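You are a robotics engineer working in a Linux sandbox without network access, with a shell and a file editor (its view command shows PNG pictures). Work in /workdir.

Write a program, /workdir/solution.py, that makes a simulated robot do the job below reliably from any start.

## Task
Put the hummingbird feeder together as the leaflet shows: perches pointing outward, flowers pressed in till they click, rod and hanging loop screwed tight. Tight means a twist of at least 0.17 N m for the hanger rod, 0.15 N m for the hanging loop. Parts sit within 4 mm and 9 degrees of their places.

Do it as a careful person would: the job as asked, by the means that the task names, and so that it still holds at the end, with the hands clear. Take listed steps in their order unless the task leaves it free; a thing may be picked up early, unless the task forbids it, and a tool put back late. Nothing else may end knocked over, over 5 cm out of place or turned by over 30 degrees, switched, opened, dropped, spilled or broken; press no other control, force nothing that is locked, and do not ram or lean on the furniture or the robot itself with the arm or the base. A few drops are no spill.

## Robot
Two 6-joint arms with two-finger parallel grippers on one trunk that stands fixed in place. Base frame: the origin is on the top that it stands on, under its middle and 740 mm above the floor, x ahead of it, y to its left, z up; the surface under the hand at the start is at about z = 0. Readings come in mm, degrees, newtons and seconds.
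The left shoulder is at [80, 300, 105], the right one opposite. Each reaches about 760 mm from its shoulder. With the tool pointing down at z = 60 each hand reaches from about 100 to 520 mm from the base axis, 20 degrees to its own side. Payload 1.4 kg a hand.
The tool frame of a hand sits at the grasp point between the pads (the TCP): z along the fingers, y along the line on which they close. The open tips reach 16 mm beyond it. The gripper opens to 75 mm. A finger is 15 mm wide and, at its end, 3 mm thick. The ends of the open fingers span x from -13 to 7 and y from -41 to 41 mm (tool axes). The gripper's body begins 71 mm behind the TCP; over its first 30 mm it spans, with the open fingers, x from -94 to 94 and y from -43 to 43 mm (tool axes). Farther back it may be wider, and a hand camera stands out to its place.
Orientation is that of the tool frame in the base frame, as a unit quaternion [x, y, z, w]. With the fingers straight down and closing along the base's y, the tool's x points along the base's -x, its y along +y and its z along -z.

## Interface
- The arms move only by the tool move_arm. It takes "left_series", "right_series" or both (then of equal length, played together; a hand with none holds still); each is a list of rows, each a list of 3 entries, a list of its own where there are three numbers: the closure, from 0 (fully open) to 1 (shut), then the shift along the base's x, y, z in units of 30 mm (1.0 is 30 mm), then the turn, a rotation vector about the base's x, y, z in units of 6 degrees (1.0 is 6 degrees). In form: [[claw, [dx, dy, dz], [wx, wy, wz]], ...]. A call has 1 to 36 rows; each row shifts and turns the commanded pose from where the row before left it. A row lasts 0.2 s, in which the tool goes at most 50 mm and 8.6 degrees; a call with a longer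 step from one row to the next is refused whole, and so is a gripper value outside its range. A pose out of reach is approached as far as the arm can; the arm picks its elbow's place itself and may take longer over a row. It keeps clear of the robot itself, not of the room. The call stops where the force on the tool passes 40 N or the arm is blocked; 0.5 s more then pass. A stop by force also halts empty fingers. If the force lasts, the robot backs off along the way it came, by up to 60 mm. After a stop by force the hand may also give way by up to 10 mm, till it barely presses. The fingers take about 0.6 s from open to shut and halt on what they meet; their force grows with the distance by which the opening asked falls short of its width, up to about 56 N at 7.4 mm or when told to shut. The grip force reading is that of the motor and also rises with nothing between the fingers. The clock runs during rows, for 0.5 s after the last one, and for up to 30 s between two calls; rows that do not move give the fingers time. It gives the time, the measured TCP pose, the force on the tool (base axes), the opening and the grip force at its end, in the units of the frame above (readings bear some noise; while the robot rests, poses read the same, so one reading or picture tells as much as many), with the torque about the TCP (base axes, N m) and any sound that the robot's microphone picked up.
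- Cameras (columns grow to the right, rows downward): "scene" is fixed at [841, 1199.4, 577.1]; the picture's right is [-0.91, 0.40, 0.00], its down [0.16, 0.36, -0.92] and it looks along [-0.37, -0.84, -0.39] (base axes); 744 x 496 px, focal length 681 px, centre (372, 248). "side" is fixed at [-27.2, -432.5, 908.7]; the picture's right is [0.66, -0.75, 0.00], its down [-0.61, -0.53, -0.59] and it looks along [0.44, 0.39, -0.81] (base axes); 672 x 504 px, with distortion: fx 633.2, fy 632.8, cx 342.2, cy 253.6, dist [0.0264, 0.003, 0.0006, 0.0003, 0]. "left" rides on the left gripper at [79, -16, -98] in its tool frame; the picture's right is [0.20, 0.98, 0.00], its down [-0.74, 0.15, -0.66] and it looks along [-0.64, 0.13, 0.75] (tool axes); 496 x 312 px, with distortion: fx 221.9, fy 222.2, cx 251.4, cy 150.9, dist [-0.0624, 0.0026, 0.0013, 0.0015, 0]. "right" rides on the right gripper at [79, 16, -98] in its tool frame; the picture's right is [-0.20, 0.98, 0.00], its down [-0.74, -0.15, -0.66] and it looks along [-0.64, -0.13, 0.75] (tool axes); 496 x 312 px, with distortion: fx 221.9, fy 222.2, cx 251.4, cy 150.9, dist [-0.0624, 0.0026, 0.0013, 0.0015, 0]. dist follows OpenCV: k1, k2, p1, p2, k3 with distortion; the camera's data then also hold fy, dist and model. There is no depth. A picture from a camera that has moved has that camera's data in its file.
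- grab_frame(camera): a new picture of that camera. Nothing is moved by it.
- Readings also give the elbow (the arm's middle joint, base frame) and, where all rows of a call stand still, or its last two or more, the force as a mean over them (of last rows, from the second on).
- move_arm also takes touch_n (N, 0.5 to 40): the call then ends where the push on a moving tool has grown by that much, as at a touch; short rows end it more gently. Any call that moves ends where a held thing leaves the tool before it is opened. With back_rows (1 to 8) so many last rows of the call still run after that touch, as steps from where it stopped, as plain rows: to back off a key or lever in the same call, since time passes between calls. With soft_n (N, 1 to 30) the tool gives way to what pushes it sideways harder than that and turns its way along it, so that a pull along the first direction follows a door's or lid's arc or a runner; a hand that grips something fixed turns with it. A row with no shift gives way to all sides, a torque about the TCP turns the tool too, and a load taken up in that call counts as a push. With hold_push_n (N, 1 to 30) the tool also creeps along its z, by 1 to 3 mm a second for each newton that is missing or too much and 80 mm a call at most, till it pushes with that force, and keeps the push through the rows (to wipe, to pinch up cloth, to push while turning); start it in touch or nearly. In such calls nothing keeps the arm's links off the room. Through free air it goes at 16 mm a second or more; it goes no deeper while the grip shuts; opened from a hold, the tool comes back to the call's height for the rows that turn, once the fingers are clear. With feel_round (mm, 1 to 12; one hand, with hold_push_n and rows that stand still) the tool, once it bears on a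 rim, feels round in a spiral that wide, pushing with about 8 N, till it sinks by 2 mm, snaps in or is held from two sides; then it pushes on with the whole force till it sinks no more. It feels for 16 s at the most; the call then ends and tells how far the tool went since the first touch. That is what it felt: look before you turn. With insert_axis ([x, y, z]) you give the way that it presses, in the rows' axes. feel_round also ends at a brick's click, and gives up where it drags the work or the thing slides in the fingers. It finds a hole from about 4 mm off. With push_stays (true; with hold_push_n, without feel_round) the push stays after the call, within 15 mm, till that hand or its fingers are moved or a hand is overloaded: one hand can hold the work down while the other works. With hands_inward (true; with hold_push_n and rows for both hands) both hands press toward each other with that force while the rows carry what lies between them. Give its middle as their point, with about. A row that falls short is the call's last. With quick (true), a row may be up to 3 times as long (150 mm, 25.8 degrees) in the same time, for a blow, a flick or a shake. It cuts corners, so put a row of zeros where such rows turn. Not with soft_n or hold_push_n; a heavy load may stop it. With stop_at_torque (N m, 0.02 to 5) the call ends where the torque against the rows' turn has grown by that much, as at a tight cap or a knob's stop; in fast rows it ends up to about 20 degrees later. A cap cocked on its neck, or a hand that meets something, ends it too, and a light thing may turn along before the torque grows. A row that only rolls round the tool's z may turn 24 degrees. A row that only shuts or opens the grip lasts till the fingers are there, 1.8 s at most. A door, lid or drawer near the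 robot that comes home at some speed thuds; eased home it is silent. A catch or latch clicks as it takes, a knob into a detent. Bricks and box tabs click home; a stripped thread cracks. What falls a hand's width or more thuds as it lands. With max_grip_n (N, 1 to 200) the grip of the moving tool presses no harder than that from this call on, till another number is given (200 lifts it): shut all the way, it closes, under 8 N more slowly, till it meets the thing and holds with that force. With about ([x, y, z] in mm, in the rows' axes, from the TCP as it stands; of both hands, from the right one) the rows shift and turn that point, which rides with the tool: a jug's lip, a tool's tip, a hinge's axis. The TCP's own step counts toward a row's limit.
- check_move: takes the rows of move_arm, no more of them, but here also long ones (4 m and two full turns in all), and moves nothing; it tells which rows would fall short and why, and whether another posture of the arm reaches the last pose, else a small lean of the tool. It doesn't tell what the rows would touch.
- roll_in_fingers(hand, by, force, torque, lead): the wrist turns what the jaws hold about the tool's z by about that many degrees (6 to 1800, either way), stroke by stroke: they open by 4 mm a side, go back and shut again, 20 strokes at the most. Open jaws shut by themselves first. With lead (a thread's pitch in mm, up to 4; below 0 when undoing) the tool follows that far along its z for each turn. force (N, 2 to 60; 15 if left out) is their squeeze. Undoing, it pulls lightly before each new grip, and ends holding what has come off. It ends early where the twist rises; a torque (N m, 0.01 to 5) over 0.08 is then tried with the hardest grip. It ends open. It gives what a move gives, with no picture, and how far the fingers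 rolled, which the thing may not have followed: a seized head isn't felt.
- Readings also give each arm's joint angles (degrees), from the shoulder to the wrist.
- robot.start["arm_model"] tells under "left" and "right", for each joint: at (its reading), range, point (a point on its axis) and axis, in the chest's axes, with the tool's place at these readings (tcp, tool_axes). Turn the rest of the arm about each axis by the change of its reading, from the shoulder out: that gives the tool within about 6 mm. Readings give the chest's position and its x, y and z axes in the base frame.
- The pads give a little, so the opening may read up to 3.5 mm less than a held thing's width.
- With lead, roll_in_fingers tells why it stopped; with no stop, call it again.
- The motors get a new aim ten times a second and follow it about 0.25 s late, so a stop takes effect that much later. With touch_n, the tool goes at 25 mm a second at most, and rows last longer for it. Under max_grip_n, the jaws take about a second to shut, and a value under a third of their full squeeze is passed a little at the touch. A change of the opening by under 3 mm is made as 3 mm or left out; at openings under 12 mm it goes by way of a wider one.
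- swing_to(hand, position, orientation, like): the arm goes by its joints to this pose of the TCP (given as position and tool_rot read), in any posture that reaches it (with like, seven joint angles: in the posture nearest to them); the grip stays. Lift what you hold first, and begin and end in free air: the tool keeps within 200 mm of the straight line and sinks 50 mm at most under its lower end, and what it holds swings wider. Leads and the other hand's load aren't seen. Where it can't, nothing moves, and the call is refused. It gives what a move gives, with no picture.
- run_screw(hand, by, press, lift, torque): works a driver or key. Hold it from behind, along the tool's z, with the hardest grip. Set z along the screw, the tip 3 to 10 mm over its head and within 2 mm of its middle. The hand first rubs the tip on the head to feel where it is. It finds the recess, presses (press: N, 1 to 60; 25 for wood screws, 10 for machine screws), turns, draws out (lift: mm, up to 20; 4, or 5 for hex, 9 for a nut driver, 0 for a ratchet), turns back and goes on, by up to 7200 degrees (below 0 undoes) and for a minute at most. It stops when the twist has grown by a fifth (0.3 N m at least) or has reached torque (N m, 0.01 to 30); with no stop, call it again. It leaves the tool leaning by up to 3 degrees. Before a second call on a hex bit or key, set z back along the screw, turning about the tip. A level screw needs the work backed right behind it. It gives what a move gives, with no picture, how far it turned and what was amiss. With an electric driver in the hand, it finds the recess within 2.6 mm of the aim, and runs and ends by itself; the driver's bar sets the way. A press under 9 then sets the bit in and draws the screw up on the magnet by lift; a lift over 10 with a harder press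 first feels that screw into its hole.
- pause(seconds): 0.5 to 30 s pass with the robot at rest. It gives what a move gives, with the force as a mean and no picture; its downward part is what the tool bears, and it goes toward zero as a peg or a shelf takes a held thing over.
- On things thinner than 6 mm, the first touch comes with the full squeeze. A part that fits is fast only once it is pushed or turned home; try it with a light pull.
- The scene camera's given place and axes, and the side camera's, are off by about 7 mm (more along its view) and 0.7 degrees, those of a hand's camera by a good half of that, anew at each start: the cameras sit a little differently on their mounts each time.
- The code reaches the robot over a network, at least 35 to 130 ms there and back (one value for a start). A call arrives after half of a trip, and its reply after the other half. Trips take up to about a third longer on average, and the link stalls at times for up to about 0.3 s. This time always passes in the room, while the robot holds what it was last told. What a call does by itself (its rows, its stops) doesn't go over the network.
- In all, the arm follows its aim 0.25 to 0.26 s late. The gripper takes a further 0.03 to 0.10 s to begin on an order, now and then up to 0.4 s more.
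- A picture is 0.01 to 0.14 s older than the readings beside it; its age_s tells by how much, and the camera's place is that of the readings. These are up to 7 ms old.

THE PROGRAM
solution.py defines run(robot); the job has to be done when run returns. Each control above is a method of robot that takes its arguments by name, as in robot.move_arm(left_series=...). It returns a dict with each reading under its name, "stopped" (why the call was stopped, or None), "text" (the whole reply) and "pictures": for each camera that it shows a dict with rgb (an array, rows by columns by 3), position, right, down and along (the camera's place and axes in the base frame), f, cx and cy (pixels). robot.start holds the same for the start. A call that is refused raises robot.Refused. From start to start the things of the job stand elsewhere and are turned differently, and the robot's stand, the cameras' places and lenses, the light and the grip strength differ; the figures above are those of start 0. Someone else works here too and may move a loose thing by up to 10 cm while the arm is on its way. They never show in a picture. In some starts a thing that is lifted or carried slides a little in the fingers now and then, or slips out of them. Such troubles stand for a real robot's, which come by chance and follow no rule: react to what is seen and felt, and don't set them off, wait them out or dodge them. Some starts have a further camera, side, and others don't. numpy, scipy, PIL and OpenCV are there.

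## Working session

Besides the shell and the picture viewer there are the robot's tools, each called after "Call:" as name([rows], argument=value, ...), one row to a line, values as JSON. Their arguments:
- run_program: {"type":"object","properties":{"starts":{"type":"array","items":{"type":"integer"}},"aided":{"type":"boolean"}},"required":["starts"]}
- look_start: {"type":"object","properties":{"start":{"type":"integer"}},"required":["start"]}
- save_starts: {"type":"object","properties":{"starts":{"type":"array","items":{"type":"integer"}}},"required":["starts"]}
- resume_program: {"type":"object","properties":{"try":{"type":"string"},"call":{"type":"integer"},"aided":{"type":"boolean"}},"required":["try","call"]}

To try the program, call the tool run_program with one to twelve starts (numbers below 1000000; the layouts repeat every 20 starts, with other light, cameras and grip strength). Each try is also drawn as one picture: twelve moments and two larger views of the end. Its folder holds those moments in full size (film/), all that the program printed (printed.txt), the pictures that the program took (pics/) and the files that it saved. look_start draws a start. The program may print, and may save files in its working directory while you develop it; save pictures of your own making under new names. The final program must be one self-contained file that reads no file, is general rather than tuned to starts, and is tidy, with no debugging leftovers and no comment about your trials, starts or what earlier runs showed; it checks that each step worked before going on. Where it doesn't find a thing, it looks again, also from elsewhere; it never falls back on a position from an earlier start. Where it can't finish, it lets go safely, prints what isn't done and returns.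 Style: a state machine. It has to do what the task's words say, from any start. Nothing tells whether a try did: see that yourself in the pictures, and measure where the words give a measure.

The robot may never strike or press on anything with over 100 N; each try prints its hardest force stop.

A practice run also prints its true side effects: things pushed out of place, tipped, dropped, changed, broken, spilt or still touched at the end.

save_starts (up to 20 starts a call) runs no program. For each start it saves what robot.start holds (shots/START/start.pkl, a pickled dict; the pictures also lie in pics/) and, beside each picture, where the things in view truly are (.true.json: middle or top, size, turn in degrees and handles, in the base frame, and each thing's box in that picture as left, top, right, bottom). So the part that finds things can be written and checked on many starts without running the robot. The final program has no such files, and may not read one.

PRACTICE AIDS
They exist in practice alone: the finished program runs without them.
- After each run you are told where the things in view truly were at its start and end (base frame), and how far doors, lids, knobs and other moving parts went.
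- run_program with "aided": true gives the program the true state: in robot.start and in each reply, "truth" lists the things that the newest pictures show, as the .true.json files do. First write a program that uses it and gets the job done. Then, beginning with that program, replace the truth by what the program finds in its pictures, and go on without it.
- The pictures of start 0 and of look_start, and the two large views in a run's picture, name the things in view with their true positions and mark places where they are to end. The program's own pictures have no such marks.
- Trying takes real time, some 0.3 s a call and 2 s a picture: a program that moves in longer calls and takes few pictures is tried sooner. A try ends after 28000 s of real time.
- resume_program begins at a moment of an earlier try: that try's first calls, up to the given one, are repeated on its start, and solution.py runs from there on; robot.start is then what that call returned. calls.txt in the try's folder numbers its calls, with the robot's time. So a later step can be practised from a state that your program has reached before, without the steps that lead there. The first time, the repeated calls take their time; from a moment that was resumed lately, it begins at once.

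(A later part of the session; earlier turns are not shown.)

```bash
cd /workdir; cat > /tmp/l.py <<'E'
import json,glob,pickle
for s in range(20):
    T={}
    d=pickle.load(open(f'shots/{s}/start.pkl','rb'))
    print('---',s,list(d['pictures'].keys()), d['left_position'],d['right_position'], d['chest position'], d['pictures']['scene']['position'],d['pictures']['side']['position'] if 'side' in d['pictures'] else None)
    for f in glob.glob(f'shots/{s}/pics/*.true.json'):
        for t in json.load(open(f))['things']:
            T[(t['name'],tuple(t['centre']))]=t
    for k in sorted(T):
        t=T[k]; print('  ',t['name'],t['centre'],t['size'],t['yaw'],t['tilt'], {a:b for a,b in t.items() if a not in('name','centre','size','yaw','tilt','box','foot_top_z')} or '')
E
python3 /tmp/l.py
```

```text
--- 0 ['scene', 'right', 'left', 'side'] [397.3, 294.4, 114.2] [398.2, -295.0, 122.1] [-0.0, -0.1, 105.0] [ 841.  1199.4  577.1] [ -27.2 -432.5  908.7]
   ant moat [504.0, -377.0, 16.0] [50.0, 50.0, 20.0] 89.0 15 
   bird perch [168.0, 180.0, 6.0] [42.0, 42.0, 31.0] 112.0 37 
   bird perch [178.0, 259.0, 6.0] [42.0, 42.0, 31.0] 154.0 37 
   bird perch [498.0, 214.0, 6.0] [42.0, 42.0, 31.0] 81.0 37 
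   bird perch [593.0, 464.0, 6.0] [42.0, 42.0, 31.0] 56.0 37 
   feeder basin [428.0, 37.0, 34.0] [190.0, 190.0, 68.0] -9.0 0 
   feeder cover [224.0, -247.0, 10.0] [149.0, 149.0, 20.0] -66.0 0 
   feeding flower [234.0, 53.0, 11.0] [31.0, 31.0, 21.0] -84.0 0 
   feeding flower [265.0, 126.0, 11.0] [31.0, 31.0, 21.0] -150.0 0 
   feeding flower [275.0, 313.0, 11.0] [31.0, 31.0, 21.0] -56.0 180 
   feeding flower [502.0, 318.0, 11.0] [31.0, 31.0, 21.0] -155.0 0 
   hanger rod [470.0, -210.0, 66.0] [24.0, 24.0, 107.0] -90.0 0 
   hanging loop [510.0, -124.0, 8.0] [34.0, 20.0, 51.0] 135.0 101 
   leaflet [672.0, 12.0, 133.0] [420.0, 193.0, 265.0] -92.0 0 
--- 1 ['scene', 'right', 'left', 'side'] [397.4, 294.3, 114.6] [398.3, -294.8, 122.1] [-0.1, 0.1, 105.1] [ -233.9 -1254.7   436.4] [1117.6  459.7 1089.9]
   ant moat [451.0, -491.0, 10.0] [50.0, 50.0, 20.0] 80.0 0 
   bird perch [163.0, 100.0, 6.0] [42.0, 42.0, 31.0] -171.0 37 
   bird perch [228.0, 289.0, 6.0] [42.0, 42.0, 31.0] -80.0 37 
   bird perch [274.0, 398.0, 6.0] [42.0, 42.0, 31.0] 45.0 37 
   bird perch [522.0, 197.0, 6.0] [42.0, 42.0, 31.0] 1.0 37 
   feeder basin [325.0, -72.0, 34.0] [190.0, 190.0, 68.0] 67.0 0 
   feeder cover [203.0, -449.0, 10.0] [149.0, 149.0, 20.0] -150.0 0 
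   feeding flower [305.0, 122.0, 10.0] [31.0, 31.0, 21.0] 5.0 42 
   feeding flower [433.0, 323.0, 10.0] [31.0, 31.0, 21.0] 93.0 42 
   feeding flower [528.0, -77.0, 11.0] [31.0, 31.0, 21.0] -158.0 0 
   feeding flower [529.0, 104.0, 11.0] [31.0, 31.0, 21.0] 122.0 0 
   hanger rod [470.0, -310.0, 66.0] [24.0, 24.0, 107.0] -90.0 0 
   hanging loop [235.0, -253.0, 8.0] [34.0, 20.0, 51.0] -92.0 101 
   leaflet [666.0, -94.0, 133.0] [420.0, 193.0, 265.0] -92.0 0 
--- 2 ['scene', 'right', 'left', 'side'] [397.6, 294.9, 115.9] [397.8, -294.7, 123.0] [0.0, 0.1, 105.0] [-892.5 1161.9  755.6] [-189.1  649.9 1260.2]
   ant moat [457.0, -468.0, 10.0] [50.0, 50.0, 20.0] -112.0 0 
   bird perch [119.0, 124.0, 6.0] [42.0, 42.0, 31.0] -77.0 37 
   bird perch [213.0, 309.0, 6.0] [42.0, 42.0, 31.0] 79.0 37 
   bird perch [241.0, 408.0, 6.0] [42.0, 42.0, 31.0] -162.0 37 
   bird perch [386.0, 364.0, 15.0] [42.0, 42.0, 31.0] -78.0 2 
   feeder basin [208.0, -33.0, 34.0] [190.0, 190.0, 68.0] 5.0 0 
   feeder cover [218.0, -325.0, 10.0] [149.0, 149.0, 20.0] 163.0 0 
   feeding flower [424.0, -9.0, 11.0] [31.0, 31.0, 21.0] -142.0 0 
   feeding flower [428.0, 306.0, 11.0] [31.0, 31.0, 21.0] -18.0 0 
   feeding flower [437.0, -87.0, 11.0] [31.0, 31.0, 21.0] -159.0 0 
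   feeding flower [459.0, 81.0, 11.0] [31.0, 31.0, 21.0] -107.0 0 
   hanger rod [420.0, -260.0, 66.0] [24.0, 24.0, 107.0] -90.0 0 
   hanging loop [354.0, -272.0, 8.0] [34.0, 20.0, 51.0] -83.0 101 
   leaflet [626.0, -65.0, 133.0] [420.0, 193.0, 265.0] -88.0 0 
--- 3 ['scene', 'right', 'left', 'side'] [398.0, 294.2, 115.8] [398.1, -295.1, 122.8] [0.1, -0.1, 104.9] [  583.9 -1378.    372.4] [-211.5 -550.   935.9]
   ant moat [529.0, -478.0, 10.0] [50.0, 50.0, 20.0] 34.0 0 
   bird perch [156.0, 252.0, 6.0] [42.0, 42.0, 31.0] -139.0 37 
   bird perch [172.0, 192.0, 6.0] [42.0, 42.0, 31.0] 65.0 37 
   bird perch [224.0, -67.0, 6.0] [42.0, 42.0, 31.0] 135.0 37 
   bird perch [333.0, 72.0, 14.0] [42.0, 42.0, 31.0] -18.0 90 
   feeder basin [417.0, -127.0, 34.0] [190.0, 190.0, 68.0] 173.0 0 
   feeder cover [297.0, -401.0, 10.0] [149.0, 149.0, 20.0] 176.0 0 
   feeding flower [217.0, 37.0, 11.0] [31.0, 31.0, 21.0] -5.0 0 
   feeding flower [463.0, 59.0, 11.0] [31.0, 31.0, 21.0] 14.0 0 
   feeding flower [465.0, 161.0, 11.0] [31.0, 31.0, 21.0] 39.0 0 
   feeding flower [475.0, 303.0, 11.0] [31.0, 31.0, 21.0] -72.0 0 
   hanger rod [470.0, -310.0, 66.0] [24.0, 24.0, 107.0] -90.0 0 
   hanging loop [248.0, -168.0, 8.0] [34.0, 20.0, 51.0] -12.0 101 
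   leaflet [669.0, -3.0, 133.0] [420.0, 193.0, 265.0] -94.0 0 
--- 4 ['scene', 'right', 'left', 'side'] [397.9, 294.2, 126.1] [398.8, -295.7, 126.5] [-0.0, -0.2, 104.9] [ -246.8 -1605.1   717.3] [-503.2  756.5  864.8]
   ant moat [505.0, -196.0, 10.0] [50.0, 50.0, 20.0] -24.0 0 
   bird perch [264.0, 358.0, 6.0] [42.0, 42.0, 31.0] 180.0 37 
   bird perch [299.0, 132.0, 6.0] [42.0, 42.0, 31.0] -35.0 37 
   bird perch [490.0, -7.0, 6.0] [42.0, 42.0, 31.0] 98.0 37 
   bird perch [503.0, 67.0, 6.0] [42.0, 42.0, 31.0] -151.0 37 
   feeder basin [324.0, -87.0, 34.0] [190.0, 190.0, 68.0] 7.0 0 
   feeder cover [202.0, -304.0, 10.0] [149.0, 149.0, 20.0] 90.0 0 
   feeding flower [482.0, 150.0, 10.0] [31.0, 31.0, 21.0] 69.0 42 
   feeding flower [503.0, -122.0, 11.0] [31.0, 31.0, 21.0] 173.0 0 
   feeding flower [503.0, 277.0, 11.0] [31.0, 31.0, 21.0] 158.0 0 
   feeding flower [525.0, 198.0, 11.0] [31.0, 31.0, 21.0] 73.0 0 
   hanger rod [470.0, -310.0, 66.0] [24.0, 24.0, 107.0] -90.0 0 
   hanging loop [535.0, -457.0, 8.0] [34.0, 20.0, 51.0] -141.0 101 
   leaflet [655.0, -160.0, 133.0] [420.0, 193.0, 265.0] -91.0 0 
--- 5 ['scene', 'right', 'left', 'side'] [397.1, 293.8, 114.0] [398.2, -294.9, 121.7] [-0.0, 0.0, 104.9] [-528.  -852.4  532.5] [ 915.8 -410.5 1199.9]
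   ant moat [429.0, -136.0, 10.0] [50.0, 50.0, 20.0] -144.0 0 
   bird perch [173.0, 216.0, 6.0] [42.0, 42.0, 31.0] -86.0 37 
   bird perch [255.0, 100.0, 6.0] [42.0, 42.0, 31.0] 28.0 37 
   bird perch [304.0, 228.0, 15.0] [42.0, 42.0, 31.0] 17.0 175 
   bird perch [487.0, 278.0, 6.0] [42.0, 42.0, 31.0] 153.0 37 
   feeder basin [413.0, 41.0, 34.0] [190.0, 190.0, 68.0] -87.0 0 
   feeder cover [196.0, -75.0, 10.0] [149.0, 149.0, 20.0] 156.0 0 
   feeding flower [231.0, 169.0, 11.0] [31.0, 31.0, 21.0] 93.0 0 
   feeding flower [275.0, 401.0, 11.0] [31.0, 31.0, 21.0] 22.0 0 
   feeding flower [278.0, 337.0, 11.0] [31.0, 31.0, 21.0] 141.0 0 
   feeding flower [434.0, 438.0, 11.0] [31.0, 31.0, 21.0] 146.0 0 
   hanger rod [470.0, -210.0, 66.0] [24.0, 24.0, 107.0] -90.0 0 
   hanging loop [402.0, -362.0, 8.0] [34.0, 20.0, 51.0] 140.0 101 
   leaflet [668.0, 95.0, 133.0] [420.0, 193.0, 265.0] -95.0 0 
--- 6 ['scene', 'right', 'left', 'side'] [397.5, 295.2, 114.5] [398.2, -295.1, 122.1] [-0.0, -0.0, 104.8] [ -401.5 -1489.1   656.3] [916.4 412.6 802.5]
   ant moat [502.0, -250.0, 10.0] [50.0, 50.0, 20.0] 60.0 0 
   bird perch [161.0, 143.0, 6.0] [42.0, 42.0, 31.0] -176.0 37 
   bird perch [286.0, 261.0, 6.0] [42.0, 42.0, 31.0] 100.0 37 
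   bird perch [290.0, 375.0, 6.0] [42.0, 42.0, 31.0] 138.0 37 
   bird perch [488.0, 157.0, 6.0] [42.0, 42.0, 31.0] 40.0 37 
   feeder basin [300.0, -100.0, 34.0] [190.0, 190.0, 68.0] -179.0 0 
   feeder cover [298.0, -327.0, 10.0] [149.0, 149.0, 20.0] 166.0 0 
   feeding flower [310.0, 87.0, 11.0] [31.0, 31.0, 21.0] -53.0 0 
   feeding flower [401.0, 48.0, 11.0] [31.0, 31.0, 21.0] -66.0 0 
   feeding flower [485.0, 4.0, 11.0] [31.0, 31.0, 21.0] 46.0 0 
   feeding flower [497.0, 304.0, 11.0] [31.0, 31.0, 21.0] -63.0 0 
   hanger rod [470.0, -310.0, 66.0] [24.0, 24.0, 107.0] -90.0 0 
   hanging loop [546.0, -397.0, 8.0] [34.0, 20.0, 51.0] -120.0 101 
   leaflet [658.0, 2.0, 133.0] [420.0, 193.0, 265.0] -89.0 0 
--- 7 ['scene', 'right', 'left', 'side'] [397.4, 294.6, 114.3] [398.0, -294.9, 121.7] [-0.2, 0.1, 105.1] [ -705.7 -1167.4   800.1] [946.3 293.8 881.4]
   ant moat [519.0, -274.0, 10.0] [50.0, 50.0, 20.0] 115.0 0 
   bird perch [197.0, 482.0, 6.0] [42.0, 42.0, 31.0] -45.0 37 
   bird perch [199.0, 349.0, 6.0] [42.0, 42.0, 31.0] -47.0 37 
   bird perch [305.0, 435.0, 14.0] [42.0, 42.0, 31.0] 36.0 90 
   bird perch [532.0, 353.0, 6.0] [42.0, 42.0, 31.0] 47.0 37 
   feeder basin [229.0, 106.0, 34.0] [190.0, 190.0, 68.0] -77.0 0 
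   feeder cover [242.0, -192.0, 10.0] [149.0, 149.0, 20.0] -103.0 0 
   feeding flower [363.0, 538.0, 11.0] [31.0, 31.0, 21.0] 62.0 0 
   feeding flower [385.0, 159.0, 11.0] [31.0, 31.0, 21.0] 6.0 0 
   feeding flower [496.0, 239.0, 11.0] [31.0, 31.0, 21.0] 144.0 0 
   feeding flower [513.0, 491.0, 11.0] [31.0, 31.0, 21.0] -102.0 0 
   hanger rod [470.0, -110.0, 66.0] [24.0, 24.0, 107.0] -90.0 0 
   hanging loop [425.0, -279.0, 8.0] [34.0, 20.0, 51.0] 1.0 101 
   leaflet [644.0, 66.0, 133.0] [420.0, 193.0, 265.0] -90.0 0 
--- 8 ['scene', 'right', 'left', 'side'] [260.8, 474.4, 114.0] [398.1, -294.7, 122.4] [0.0, -0.0, 105.0] [-102.8 1709.4  647.9] [ -9.1 831.2 735.1]
   ant moat [427.0, -197.0, 17.0] [50.0, 50.0, 20.0] -11.0 18 
   bird perch [291.0, 238.0, 6.0] [42.0, 42.0, 31.0] -132.0 37 
   bird perch [454.0, 269.0, 12.0] [42.0, 42.0, 31.0] 91.0 75 
   bird perch [503.0, 353.0, 6.0] [42.0, 42.0, 31.0] 143.0 37 
   bird perch [530.0, 527.0, 6.0] [42.0, 42.0, 31.0] 15.0 37 
   feeder basin [312.0, 68.0, 34.0] [190.0, 190.0, 68.0] -101.0 0 
   feeder cover [224.0, -230.0, 10.0] [149.0, 149.0, 20.0] 126.0 0 
   feeding flower [247.0, 432.0, 11.0] [31.0, 31.0, 21.0] 10.0 0 
   feeding flower [357.0, 573.0, 11.0] [31.0, 31.0, 21.0] 13.0 0 
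   feeding flower [474.0, 413.0, 11.0] [31.0, 31.0, 21.0] -131.0 0 
   feeding flower [499.0, 123.0, 11.0] [31.0, 31.0, 21.0] -33.0 0 
   hanger rod [470.0, -110.0, 66.0] [24.0, 24.0, 107.0] -90.0 0 
   hanging loop [464.0, -294.0, 8.0] [34.0, 20.0, 51.0] 105.0 101 
--- 9 ['scene', 'right', 'left', 'side'] [234.2, 497.1, 114.7] [398.2, -295.1, 122.2] [0.1, -0.1, 105.0] [ 755.  1005.2  369. ] [-257.8 1261.2 1358.8]
   ant moat [436.0, -209.0, 19.0] [50.0, 50.0, 20.0] 89.0 25 
   bird perch [249.0, 360.0, 6.0] [42.0, 42.0, 31.0] 50.0 37 
   bird perch [373.0, 220.0, 6.0] [42.0, 42.0, 31.0] -90.0 37 
   bird perch [416.0, 610.0, 6.0] [42.0, 42.0, 31.0] -6.0 37 
   bird perch [504.0, 294.0, 6.0] [42.0, 42.0, 31.0] 101.0 37 
   feeder basin [377.0, 90.0, 34.0] [190.0, 190.0, 68.0] 89.0 0 
   feeder cover [173.0, -69.0, 10.0] [149.0, 149.0, 20.0] -95.0 0 
   feeding flower [266.0, 508.0, 11.0] [31.0, 31.0, 21.0] 95.0 0 
   feeding flower [308.0, 237.0, 11.0] [31.0, 31.0, 21.0] -174.0 0 
   feeding flower [511.0, 481.0, 11.0] [31.0, 31.0, 21.0] 64.0 0 
   feeding flower [513.0, 408.0, 11.0] [31.0, 31.0, 21.0] -173.0 0 
   hanger rod [470.0, -110.0, 66.0] [24.0, 24.0, 107.0] -90.0 0 
   hanging loop [518.0, -240.0, 8.0] [34.0, 20.0, 51.0] -114.0 101 
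--- 10 ['scene', 'right', 'left', 'side'] [397.9, 294.4, 109.6] [398.1, -295.3, 121.8] [0.1, 0.0, 105.0] [ 115.  -886.7  331.8] [ 105.9  135.1 1113.2]
   ant moat [540.0, -313.0, 10.0] [50.0, 50.0, 20.0] -147.0 0 
   bird perch [148.0, 24.0, 6.0] [42.0, 42.0, 31.0] 132.0 37 
   bird perch [235.0, -107.0, 6.0] [42.0, 42.0, 31.0] 165.0 37 
   bird perch [298.0, 140.0, 6.0] [42.0, 42.0, 31.0] -153.0 37 
   bird perch [424.0, 482.0, 6.0] [42.0, 42.0, 31.0] -80.0 37 
   feeder basin [400.0, 0.0, 34.0] [190.0, 190.0, 68.0] -90.0 0 
   feeder cover [266.0, -252.0, 10.0] [149.0, 149.0, 20.0] -28.0 0 
   feeding flower [435.0, 421.0, 10.0] [31.0, 31.0, 21.0] 77.0 42 
   feeding flower [477.0, 146.0, 11.0] [31.0, 31.0, 21.0] 59.0 0 
   feeding flower [500.0, 214.0, 11.0] [31.0, 31.0, 21.0] 106.0 0 
   feeding flower [527.0, 53.0, 11.0] [31.0, 31.0, 21.0] 16.0 0 
   hanger rod [470.0, -210.0, 66.0] [24.0, 24.0, 107.0] -90.0 0 
   hanging loop [421.0, -408.0, 8.0] [34.0, 20.0, 51.0] 174.0 101 
   leaflet [672.0, -31.0, 133.0] [420.0, 193.0, 265.0] -90.0 0 
--- 11 ['scene', 'right', 'left', 'side'] [397.4, 294.1, 116.6] [398.3, -295.3, 123.8] [-0.2, -0.1, 105.0] [ -5.4 901.6 343.5] [ -26.1 -620.4  892.6]
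   ant moat [393.0, -447.0, 10.0] [50.0, 50.0, 20.0] 80.0 0 
   bird perch [160.0, 299.0, 6.0] [42.0, 42.0, 31.0] 98.0 37 
   bird perch [162.0, 115.0, 6.0] [42.0, 42.0, 31.0] -81.0 37 
   bird perch [442.0, 220.0, 6.0] [42.0, 42.0, 31.0] -63.0 37 
   bird perch [527.0, 326.0, 6.0] [42.0, 42.0, 31.0] 79.0 37 
   feeder basin [291.0, -22.0, 34.0] [190.0, 190.0, 68.0] 92.0 0 
   feeder cover [244.0, -241.0, 10.0] [149.0, 149.0, 20.0] -83.0 0 
   feeding flower [240.0, 153.0, 11.0] [31.0, 31.0, 21.0] 47.0 0 
   feeding flower [264.0, 338.0, 10.0] [31.0, 31.0, 21.0] 81.0 42 
   feeding flower [363.0, 419.0, 11.0] [31.0, 31.0, 21.0] -165.0 0 
   feeding flower [383.0, 374.0, 10.0] [31.0, 31.0, 21.0] 164.0 42 
   hanger rod [420.0, -260.0, 66.0] [24.0, 24.0, 107.0] -90.0 0 
   hanging loop [449.0, -321.0, 14.0] [34.0, 20.0, 51.0] -33.0 80 
   leaflet [588.0, 52.0, 133.0] [420.0, 193.0, 265.0] -88.0 0 
--- 12 ['scene', 'right', 'left', 'side'] [397.0, 294.2, 116.3] [397.9, -294.2, 123.1] [-0.1, -0.1, 105.0] [  91.4 1071.3  455. ] [-240.4 -387.7  732.3]
   ant moat [500.0, -134.0, 10.0] [50.0, 50.0, 20.0] 101.0 0 
   bird perch [156.0, 195.0, 6.0] [42.0, 42.0, 31.0] 165.0 37 
   bird perch [247.0, 454.0, 12.0] [42.0, 42.0, 31.0] -40.0 75 
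   bird perch [283.0, 629.0, 6.0] [42.0, 42.0, 31.0] 46.0 37 
   bird perch [287.0, 359.0, 15.0] [42.0, 42.0, 31.0] 0.0 2 
   feeder basin [349.0, 189.0, 34.0] [190.0, 190.0, 68.0] 115.0 0 
   feeder cover [164.0, -61.0, 10.0] [149.0, 149.0, 20.0] -148.0 0 
   feeding flower [206.0, 360.0, 11.0] [31.0, 31.0, 21.0] -70.0 0 
   feeding flower [408.0, 390.0, 11.0] [31.0, 31.0, 21.0] -66.0 47 
   feeding flower [455.0, 546.0, 11.0] [31.0, 31.0, 21.0] 113.0 0 
   feeding flower [467.0, 387.0, 11.0] [31.0, 31.0, 21.0] 121.0 0 
   hanger rod [420.0, -60.0, 66.0] [24.0, 24.0, 107.0] -90.0 0 
   hanging loop [407.0, -150.0, 19.0] [34.0, 20.0, 51.0] -34.0 103 
   leaflet [620.0, 158.0, 133.0] [420.0, 193.0, 265.0] -87.0 0 
--- 13 ['scene', 'right', 'left', 'side'] [397.2, 294.6, 114.3] [177.7, -530.5, 122.2] [-0.0, -0.1, 104.9] [ 823.8 -848.8  549.9] [   1.4 -590.1  924.6]
   ant moat [450.0, -551.0, 22.0] [50.0, 50.0, 20.0] 25.0 0 
   bird perch [262.0, 134.0, 6.0] [42.0, 42.0, 31.0] -54.0 37 
   bird perch [271.0, 34.0, 6.0] [42.0, 42.0, 31.0] -21.0 37 
   bird perch [527.0, 30.0, 6.0] [42.0, 42.0, 31.0] -54.0 37 
   bird perch [532.0, 156.0, 6.0] [42.0, 42.0, 31.0] 4.0 37 
   feeder basin [355.0, -206.0, 34.0] [190.0, 190.0, 68.0] -101.0 0 
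   feeder cover [197.0, -427.0, 10.0] [149.0, 149.0, 20.0] 100.0 0 
   feeding flower [347.0, -44.0, 11.0] [31.0, 31.0, 21.0] 148.0 0 
   feeding flower [388.0, 265.0, 11.0] [31.0, 31.0, 21.0] -63.0 0 
   feeding flower [396.0, 232.0, 10.0] [31.0, 31.0, 21.0] 6.0 42 
   feeding flower [429.0, -58.0, 11.0] [31.0, 31.0, 21.0] 8.0 0 
   hanger rod [470.0, -410.0, 66.0] [24.0, 24.0, 107.0] -90.0 0 
   hanging loop [550.0, -475.0, 8.0] [34.0, 20.0, 51.0] -171.0 101 
--- 14 ['scene', 'right', 'left', 'side'] [398.6, 294.4, 110.7] [397.3, -294.6, 121.9] [-0.1, -0.1, 105.0] [-299.9 1054.   568.9] [1153.7 -631.4  950.3]
   ant moat [506.0, -355.0, 10.0] [50.0, 50.0, 20.0] -163.0 0 
   bird perch [266.0, -53.0, 6.0] [42.0, 42.0, 31.0] 75.0 37 
   bird perch [281.0, 146.0, 6.0] [42.0, 42.0, 31.0] -85.0 37 
   bird perch [556.0, 315.0, 6.0] [42.0, 42.0, 31.0] -152.0 37 
   bird perch [581.0, 441.0, 6.0] [42.0, 42.0, 31.0] -107.0 37 
   feeder basin [413.0, 6.0, 34.0] [190.0, 190.0, 68.0] 6.0 0 
   feeder cover [260.0, -279.0, 10.0] [149.0, 149.0, 20.0] -33.0 0 
   feeding flower [293.0, 242.0, 11.0] [31.0, 31.0, 21.0] 116.0 0 
   feeding flower [339.0, 187.0, 11.0] [31.0, 31.0, 21.0] 17.0 0 
   feeding flower [432.0, 465.0, 11.0] [31.0, 31.0, 21.0] -155.0 47 
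   feeding flower [498.0, 278.0, 11.0] [31.0, 31.0, 21.0] 167.0 0 
   hanger rod [470.0, -160.0, 66.0] [24.0, 24.0, 107.0] -90.0 0 
   hanging loop [430.0, -293.0, 7.0] [34.0, 20.0, 51.0] -9.0 102 
   leaflet [639.0, -13.0, 133.0] [420.0, 193.0, 265.0] -92.0 0 
--- 15 ['scene', 'right', 'left', 'side'] [398.1, 294.3, 122.7] [397.5, -294.3, 122.8] [-0.1, 0.0, 105.0] [ 44.3 936.6 380.3] [-345.   553.6 1258.7]
   ant moat [209.0, -116.0, 10.0] [50.0, 50.0, 20.0] -155.0 0 
   bird perch [129.0, 188.0, 6.0] [42.0, 42.0, 31.0] -42.0 37 
   bird perch [203.0, 347.0, 6.0] [42.0, 42.0, 31.0] 71.0 37 
   bird perch [289.0, 104.0, 6.0] [42.0, 42.0, 31.0] -6.0 37 
   bird perch [475.0, 265.0, 6.0] [42.0, 42.0, 31.0] 86.0 37 
   feeder basin [369.0, -38.0, 34.0] [190.0, 190.0, 68.0] -84.0 0 
   feeder cover [220.0, -280.0, 10.0] [149.0, 149.0, 20.0] -99.0 0 
   feeding flower [189.0, -36.0, 11.0] [31.0, 31.0, 21.0] -101.0 0 
   feeding flower [204.0, 169.0, 11.0] [31.0, 31.0, 21.0] 7.0 0 
   feeding flower [255.0, 404.0, 11.0] [31.0, 31.0, 21.0] 63.0 0 
   feeding flower [383.0, 101.0, 11.0] [31.0, 31.0, 21.0] 88.0 0 
   hanger rod [420.0, -260.0, 66.0] [24.0, 24.0, 107.0] -90.0 0 
   hanging loop [472.0, -438.0, 8.0] [34.0, 20.0, 51.0] 128.0 101 
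   leaflet [590.0, -29.0, 133.0] [420.0, 193.0, 265.0] -91.0 0 
--- 16 ['scene', 'right', 'left', 'side'] [398.5, 294.0, 115.1] [398.0, -294.2, 121.9] [0.1, -0.0, 105.0] [-354.8 -711.   454. ] [ 985.7  403.7 1310. ]
   ant moat [550.0, -387.0, 10.0] [50.0, 50.0, 20.0] -75.0 0 
   bird perch [106.0, 150.0, 6.0] [42.0, 42.0, 31.0] -172.0 37 
   bird perch [222.0, -10.0, 6.0] [42.0, 42.0, 31.0] -18.0 37 
   bird perch [312.0, 430.0, 6.0] [42.0, 42.0, 31.0] -72.0 37 
   bird perch [431.0, 509.0, 6.0] [42.0, 42.0, 31.0] -116.0 37 
   feeder basin [416.0, 5.0, 34.0] [190.0, 190.0, 68.0] -117.0 0 
   feeder cover [307.0, -334.0, 10.0] [149.0, 149.0, 20.0] -125.0 0 
   feeding flower [219.0, 134.0, 11.0] [31.0, 31.0, 21.0] -156.0 0 
   feeding flower [254.0, 337.0, 11.0] [31.0, 31.0, 21.0] 70.0 0 
   feeding flower [351.0, 142.0, 10.0] [31.0, 31.0, 21.0] -17.0 42 
   feeding flower [511.0, 370.0, 11.0] [31.0, 31.0, 21.0] -69.0 0 
   hanger rod [470.0, -210.0, 66.0] [24.0, 24.0, 107.0] -90.0 0 
   hanging loop [564.0, -284.0, 8.0] [34.0, 20.0, 51.0] 76.0 101 
   leaflet [660.0, -22.0, 133.0] [420.0, 193.0, 265.0] -90.0 0 
--- 17 ['scene', 'right', 'left', 'side'] [397.9, 294.6, 114.2] [397.4, -295.6, 121.9] [-0.0, 0.0, 104.9] [-549.8 -911.   700.5] [-1000.8 -1322.4  1458.6]
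   ant moat [307.0, -384.0, 10.0] [50.0, 50.0, 20.0] 141.0 0 
   bird perch [286.0, 257.0, 19.0] [42.0, 42.0, 31.0] 16.0 24 
   bird perch [407.0, 486.0, 6.0] [42.0, 42.0, 31.0] -21.0 37 
   bird perch [416.0, 149.0, 6.0] [42.0, 42.0, 31.0] -20.0 37 
   bird perch [431.0, 286.0, 6.0] [42.0, 42.0, 31.0] -13.0 37 
   feeder basin [228.0, 67.0, 34.0] [190.0, 190.0, 68.0] -31.0 0 
   feeder cover [226.0, -208.0, 10.0] [149.0, 149.0, 20.0] -29.0 0 
   feeding flower [218.0, 346.0, 11.0] [31.0, 31.0, 21.0] 162.0 0 
   feeding flower [267.0, 372.0, 10.0] [31.0, 31.0, 21.0] 63.0 42 
   feeding flower [416.0, 9.0, 11.0] [31.0, 31.0, 21.0] 167.0 0 
   feeding flower [487.0, 289.0, 11.0] [31.0, 31.0, 21.0] -54.0 0 
   hanger rod [420.0, -210.0, 66.0] [24.0, 24.0, 107.0] -90.0 0 
   hanging loop [467.0, -399.0, 8.0] [34.0, 20.0, 51.0] -20.0 101 
   leaflet [604.0, -73.0, 133.0] [420.0, 193.0, 265.0] -96.0 0 
--- 18 ['scene', 'right', 'left', 'side'] [397.5, 294.2, 114.1] [398.8, -294.9, 121.9] [-0.1, 0.1, 105.0] [155.3 837.9 353.6] [-273.8 -664.  1139.6]
   ant moat [329.0, -227.0, 10.0] [50.0, 50.0, 20.0] -139.0 0 
   bird perch [205.0, 286.0, 6.0] [42.0, 42.0, 31.0] -45.0 37 
   bird perch [412.0, 350.0, 6.0] [42.0, 42.0, 31.0] -39.0 37 
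   bird perch [496.0, 338.0, 6.0] [42.0, 42.0, 31.0] -138.0 37 
   bird perch [565.0, 201.0, 6.0] [42.0, 42.0, 31.0] 44.0 37 
   feeder basin [381.0, -61.0, 34.0] [190.0, 190.0, 68.0] -13.0 0 
   feeder cover [232.0, -403.0, 10.0] [149.0, 149.0, 20.0] 19.0 0 
   feeding flower [281.0, 94.0, 11.0] [31.0, 31.0, 21.0] -1.0 0 
   feeding flower [297.0, 185.0, 11.0] [31.0, 31.0, 21.0] 80.0 0 
   feeding flower [465.0, 268.0, 11.0] [31.0, 31.0, 21.0] -76.0 0 
   feeding flower [490.0, 113.0, 11.0] [31.0, 31.0, 21.0] 47.0 180 
   hanger rod [470.0, -310.0, 66.0] [24.0, 24.0, 107.0] -90.0 0 
   hanging loop [556.0, -391.0, 8.0] [34.0, 20.0, 51.0] 50.0 101 
   leaflet [609.0, -86.0, 133.0] [420.0, 193.0, 265.0] -89.0 0 
--- 19 ['scene', 'right', 'left', 'side'] [397.4, 294.2, 113.2] [398.2, -295.5, 121.9] [-0.0, -0.0, 104.9] [ -825.  -1224.3   632.5] [ 948.7 -138.2  844.8]
   ant moat [384.0, -481.0, 10.0] [50.0, 50.0, 20.0] 5.0 0 
   bird perch [149.0, 74.0, 6.0] [42.0, 42.0, 31.0] 169.0 37 
   bird perch [207.0, 180.0, 6.0] [42.0, 42.0, 31.0] -13.0 37 
   bird perch [272.0, 170.0, 6.0] [42.0, 42.0, 31.0] -100.0 37 
   bird perch [312.0, 92.0, 6.0] [42.0, 42.0, 31.0] -112.0 37 
   feeder basin [423.0, -85.0, 34.0] [190.0, 190.0, 68.0] -109.0 0 
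   feeder cover [230.0, -308.0, 10.0] [149.0, 149.0, 20.0] -91.0 0 
   feeding flower [234.0, -42.0, 11.0] [31.0, 31.0, 21.0] 109.0 0 
   feeding flower [370.0, 358.0, 11.0] [31.0, 31.0, 21.0] -151.0 0 
   feeding flower [466.0, 161.0, 11.0] [31.0, 31.0, 21.0] 123.0 0 
   feeding flower [482.0, 239.0, 11.0] [31.0, 31.0, 21.0] -95.0 0 
   hanger rod [470.0, -310.0, 66.0] [24.0, 24.0, 107.0] -90.0 0 
   hanging loop [498.0, -257.0, 8.0] [34.0, 20.0, 51.0] -8.0 101 
   leaflet [677.0, -102.0, 133.0] [420.0, 193.0, 265.0] -90.0 0 
```

```bash
cd /workdir; mkdir -p tmp; cat > tmp/mont.py <<'E'
import sys,cv2,numpy as np
def mont(files,out,cols=3,size=None,labels=None):
    ims=[]
    for i,f in enumerate(files):
        im=cv2.imread(f) if isinstance(f,str) else f
        if im is None: continue
        if size: 
            s=min(size[0]/im.shape[1],size[1]/im.shape[0]); im=cv2.resize(im,None,fx=s,fy=s,interpolation=cv2.INTER_CUBIC if s>1 else cv2.INTER_AREA)
        im=im.copy()
        if labels: cv2.putText(im,str(labels[i]),(3,14),0,0.5,(255,0,255),1)
        ims.append(im)
    H=max(i.shape[0] for i in ims);W=max(i.shape[1] for i in ims)
    rows=(len(ims)+cols-1)//cols
    M=np.zeros((rows*H,cols*W,3),np.uint8)
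    for k,im in enumerate(ims):
        M[(k//cols)*H:(k//cols)*H+im.shape[0],(k%cols)*W:(k%cols)*W+im.shape[1]]=im
    cv2.imwrite(out,M)
if __name__=='__main__':
    import os
    out=sys.argv[1];cols=int(sys.argv[2]);sc=float(sys.argv[3]);fs=sys.argv[4:]
    im=cv2.imread(fs[0])
    mont(fs,out,cols,(int(im.shape[1]*sc),int(im.shape[0]*sc)),[os.path.basename(f) for f in fs])
E
python3 -c "
import sys; sys.path.insert(0,'tmp')
from mont import *
mont([f'shots/{s}/pics/000_side.png' for s in range(1,7)],'tmp/a.png',3,(660,500),range(1,7))
mont([f'shots/{s}/pics/000_scene.png' for s in range(1,7)],'tmp/b.png',3,(660,500),range(1,7))
im=cv2.imread('shots/0/pics/000_side.png'); cv2.imwrite('tmp/c.png',cv2.resize(im[0:280,280:570],None,fx=4,fy=4,interpolation=cv2.INTER_CUBIC))
"
```

```text
(no output)
```

View /workdir/tmp/a.png

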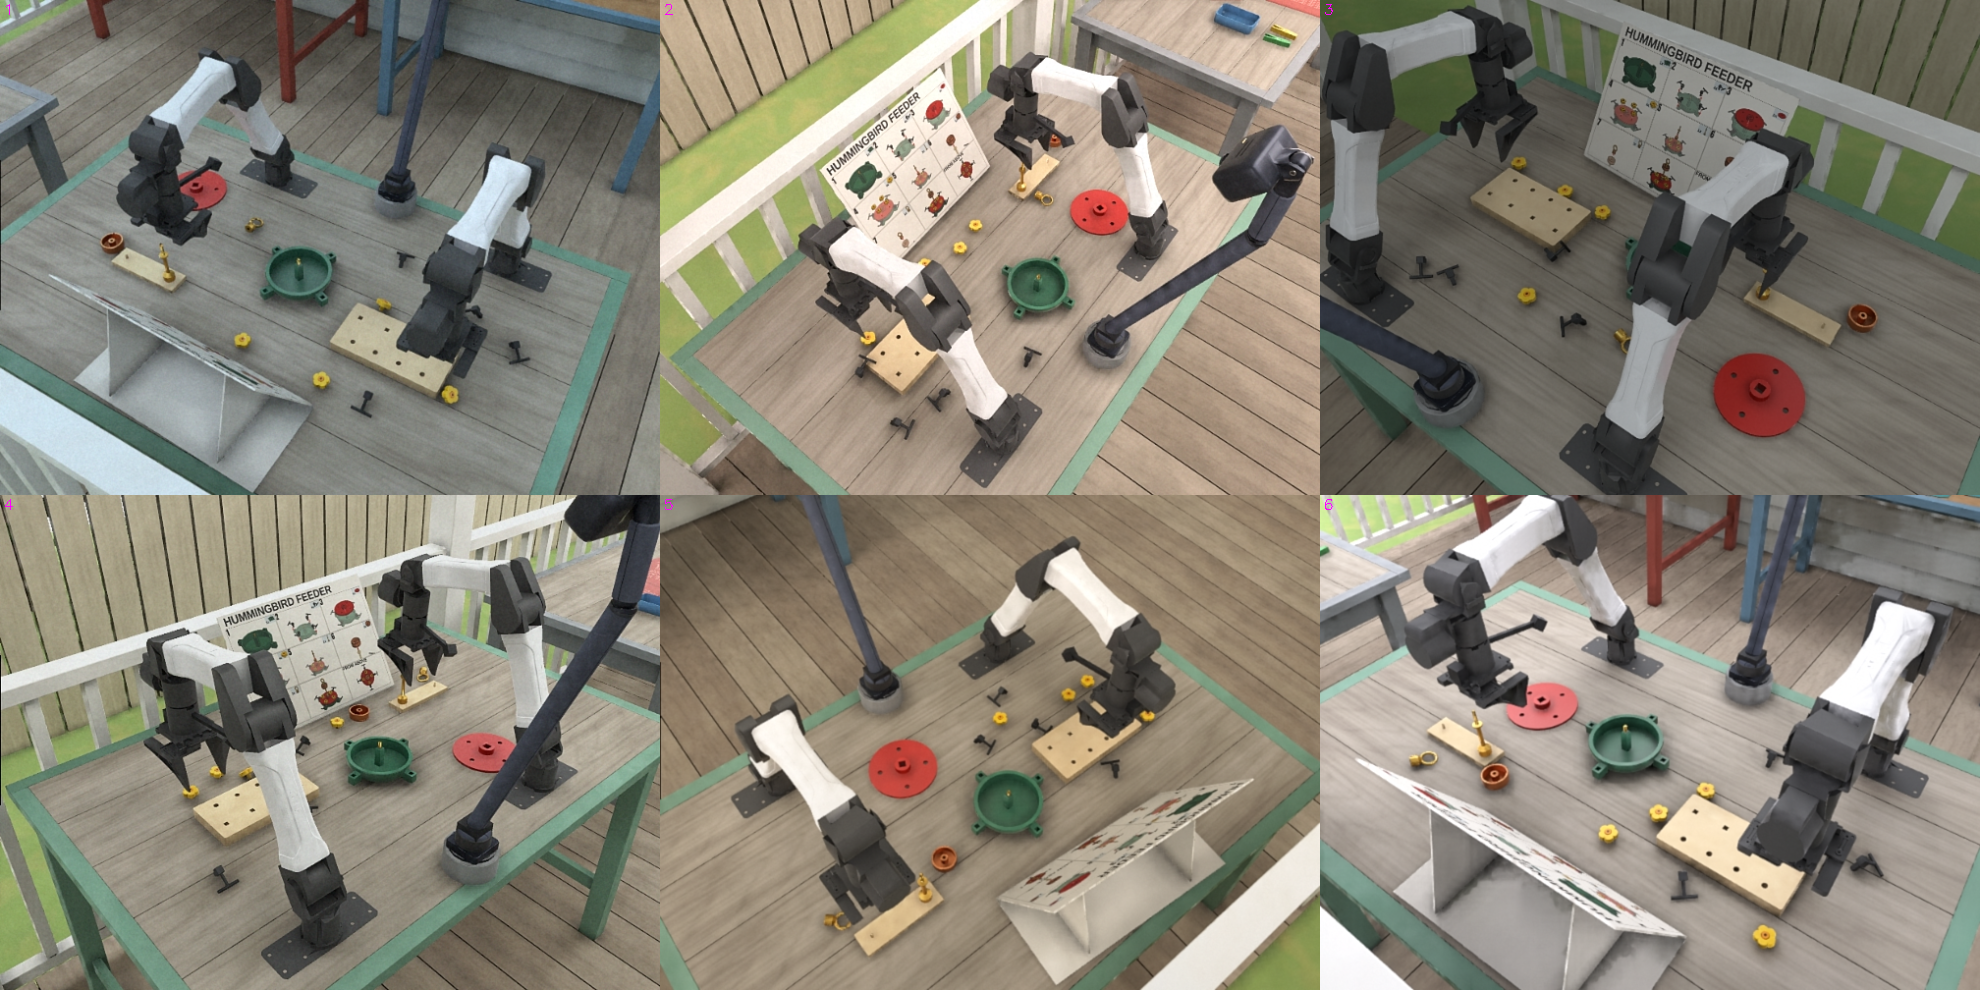

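View /workdir/tmp/b.png

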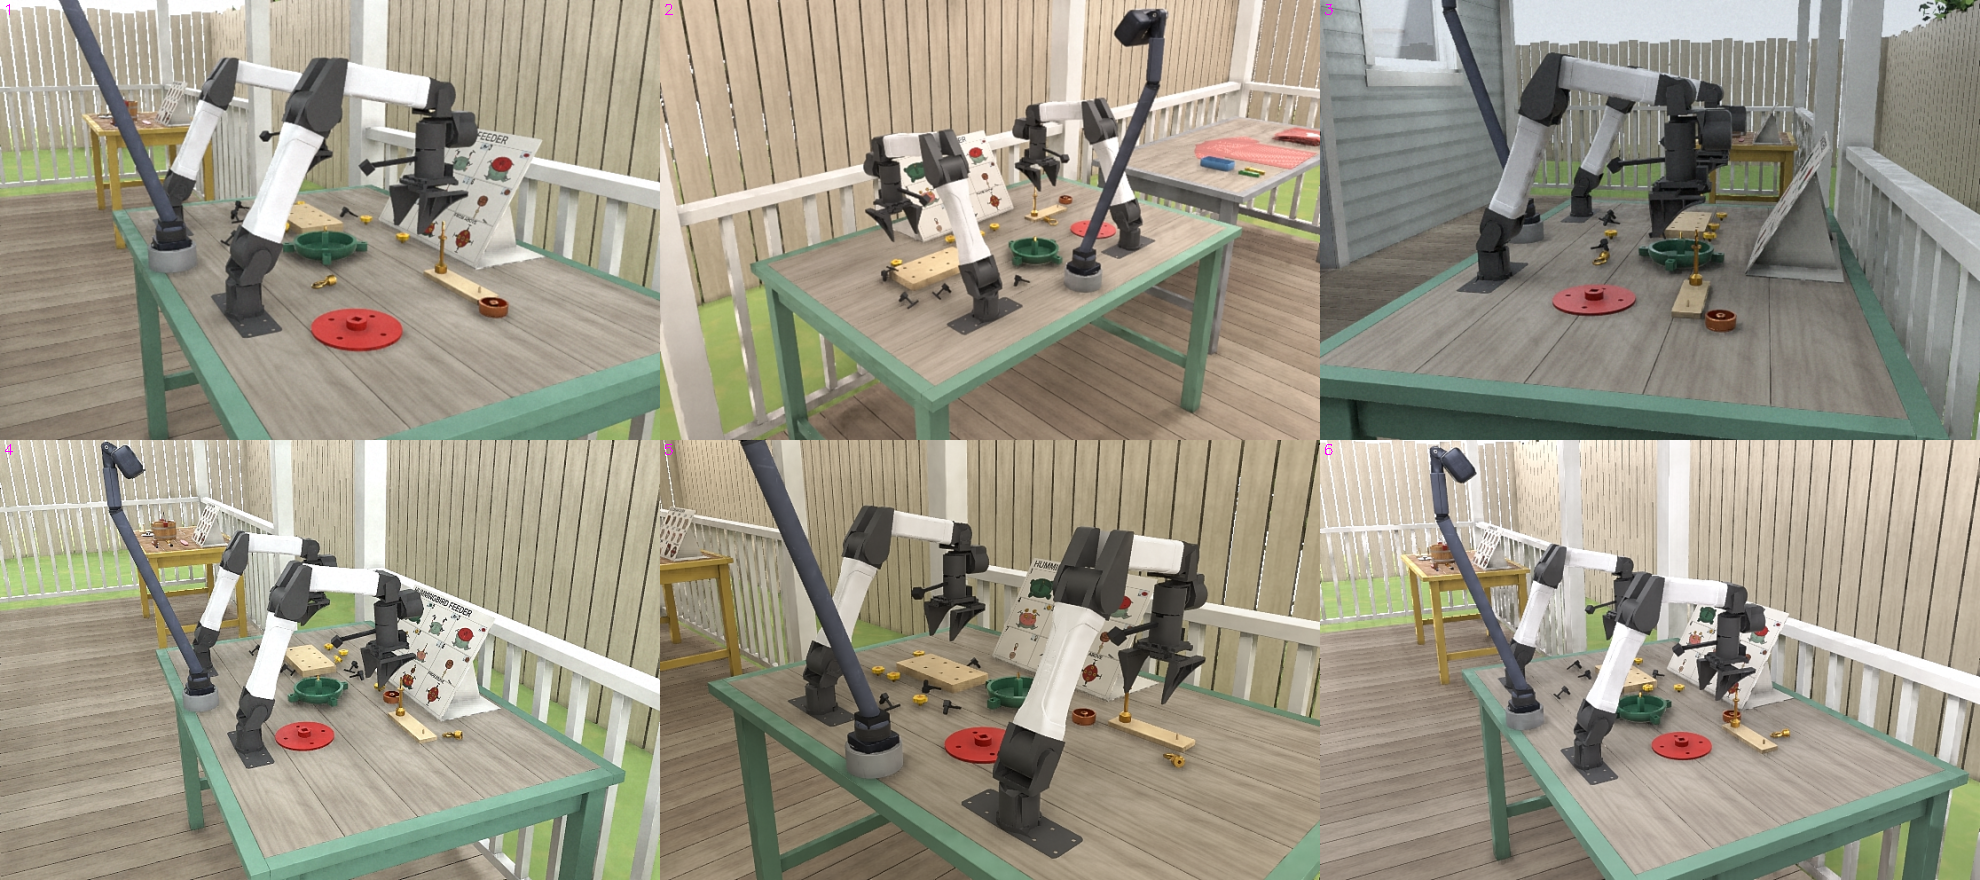

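View /workdir/tmp/c.png

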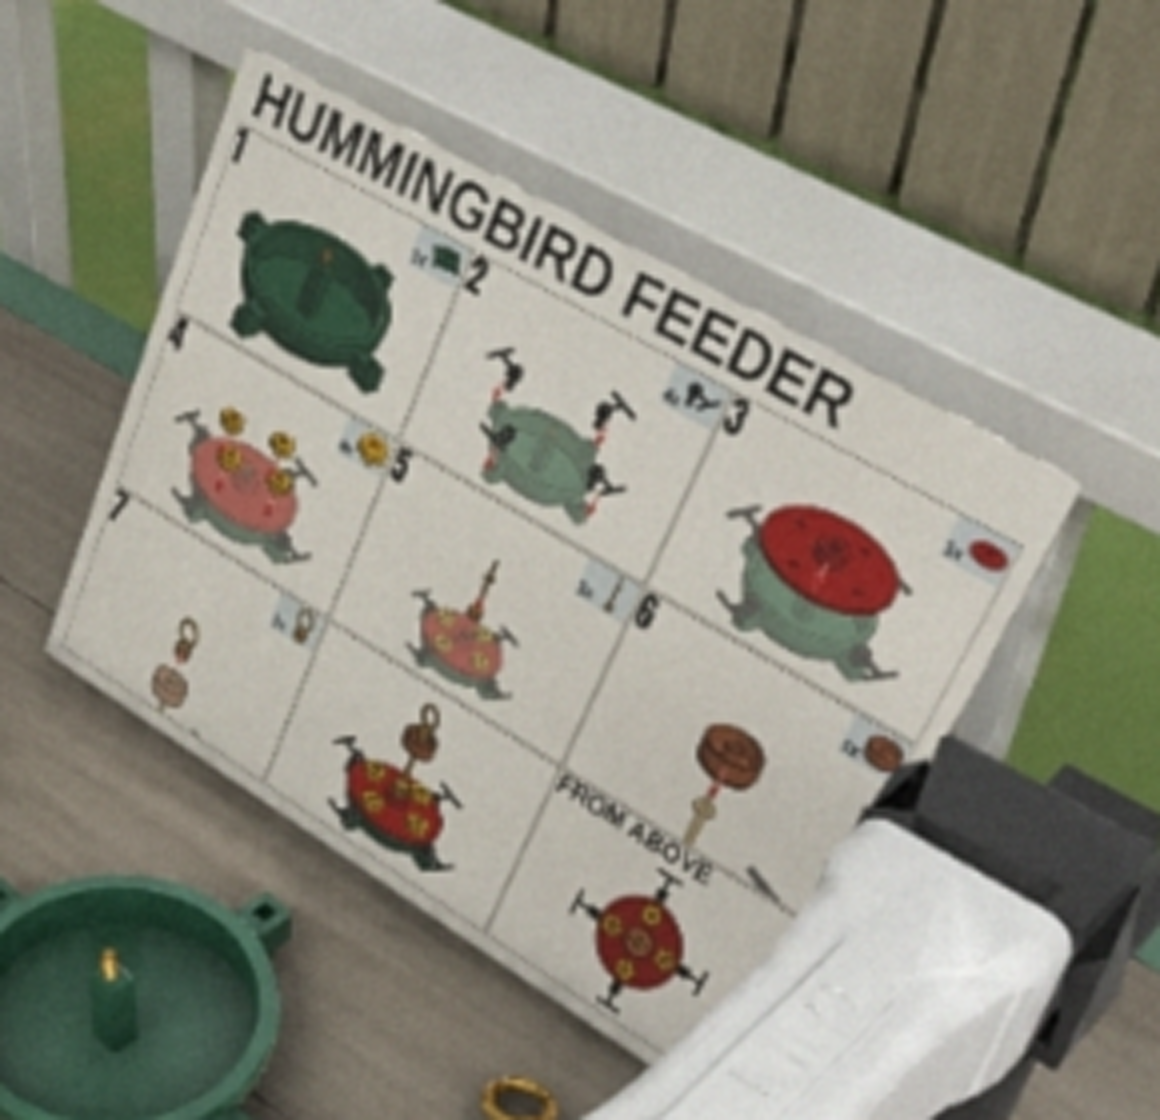

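Call:
look_start(start=12)

```text
clock: 0.0
left_position: [397.0, 294.2, 116.3]
left_tool_rot: [-0.003, 1.0, -0.004, -0.006]
left_wrist_force: [-0.5, 0.1, 0.2]
left_ft_torque: [-0.03, -0.04, -0.01]
left_grip_width: 74.9
left_grasp_force: 0.1
left_joint angles: [0.6, 25.2, 0.0, 75.8, 79.7, 89.4, 0.9]
left_elbow: [192.2, 299.0, 344.0]
right_position: [397.9, -294.2, 123.1]
right_tool_rot: [0.002, 1.0, 0.006, -0.009]
right_wrist_force: [0.5, -0.1, -0.4]
right_ft_torque: [0.01, 0.01, 0.03]
right_grip_width: 74.9
right_grasp_force: 0.1
right_joint angles: [0.5, 25.7, 0.0, 73.6, 81.6, 89.3, 0.8]
right_elbow: [194.1, -298.9, 343.0]
chest position: [-0.1, -0.1, 105.0]
chest axes: [[1.0, 0.0, 0.0], [0.0, 1.0, 0.0], [0.0, 0.0, 1.0]]
pictures: runs/002_start12/pics/000_scene.png, runs/002_start12/pics/000_right.png, runs/002_start12/pics/000_left.png, runs/002_start12/pics/000_side.png
```

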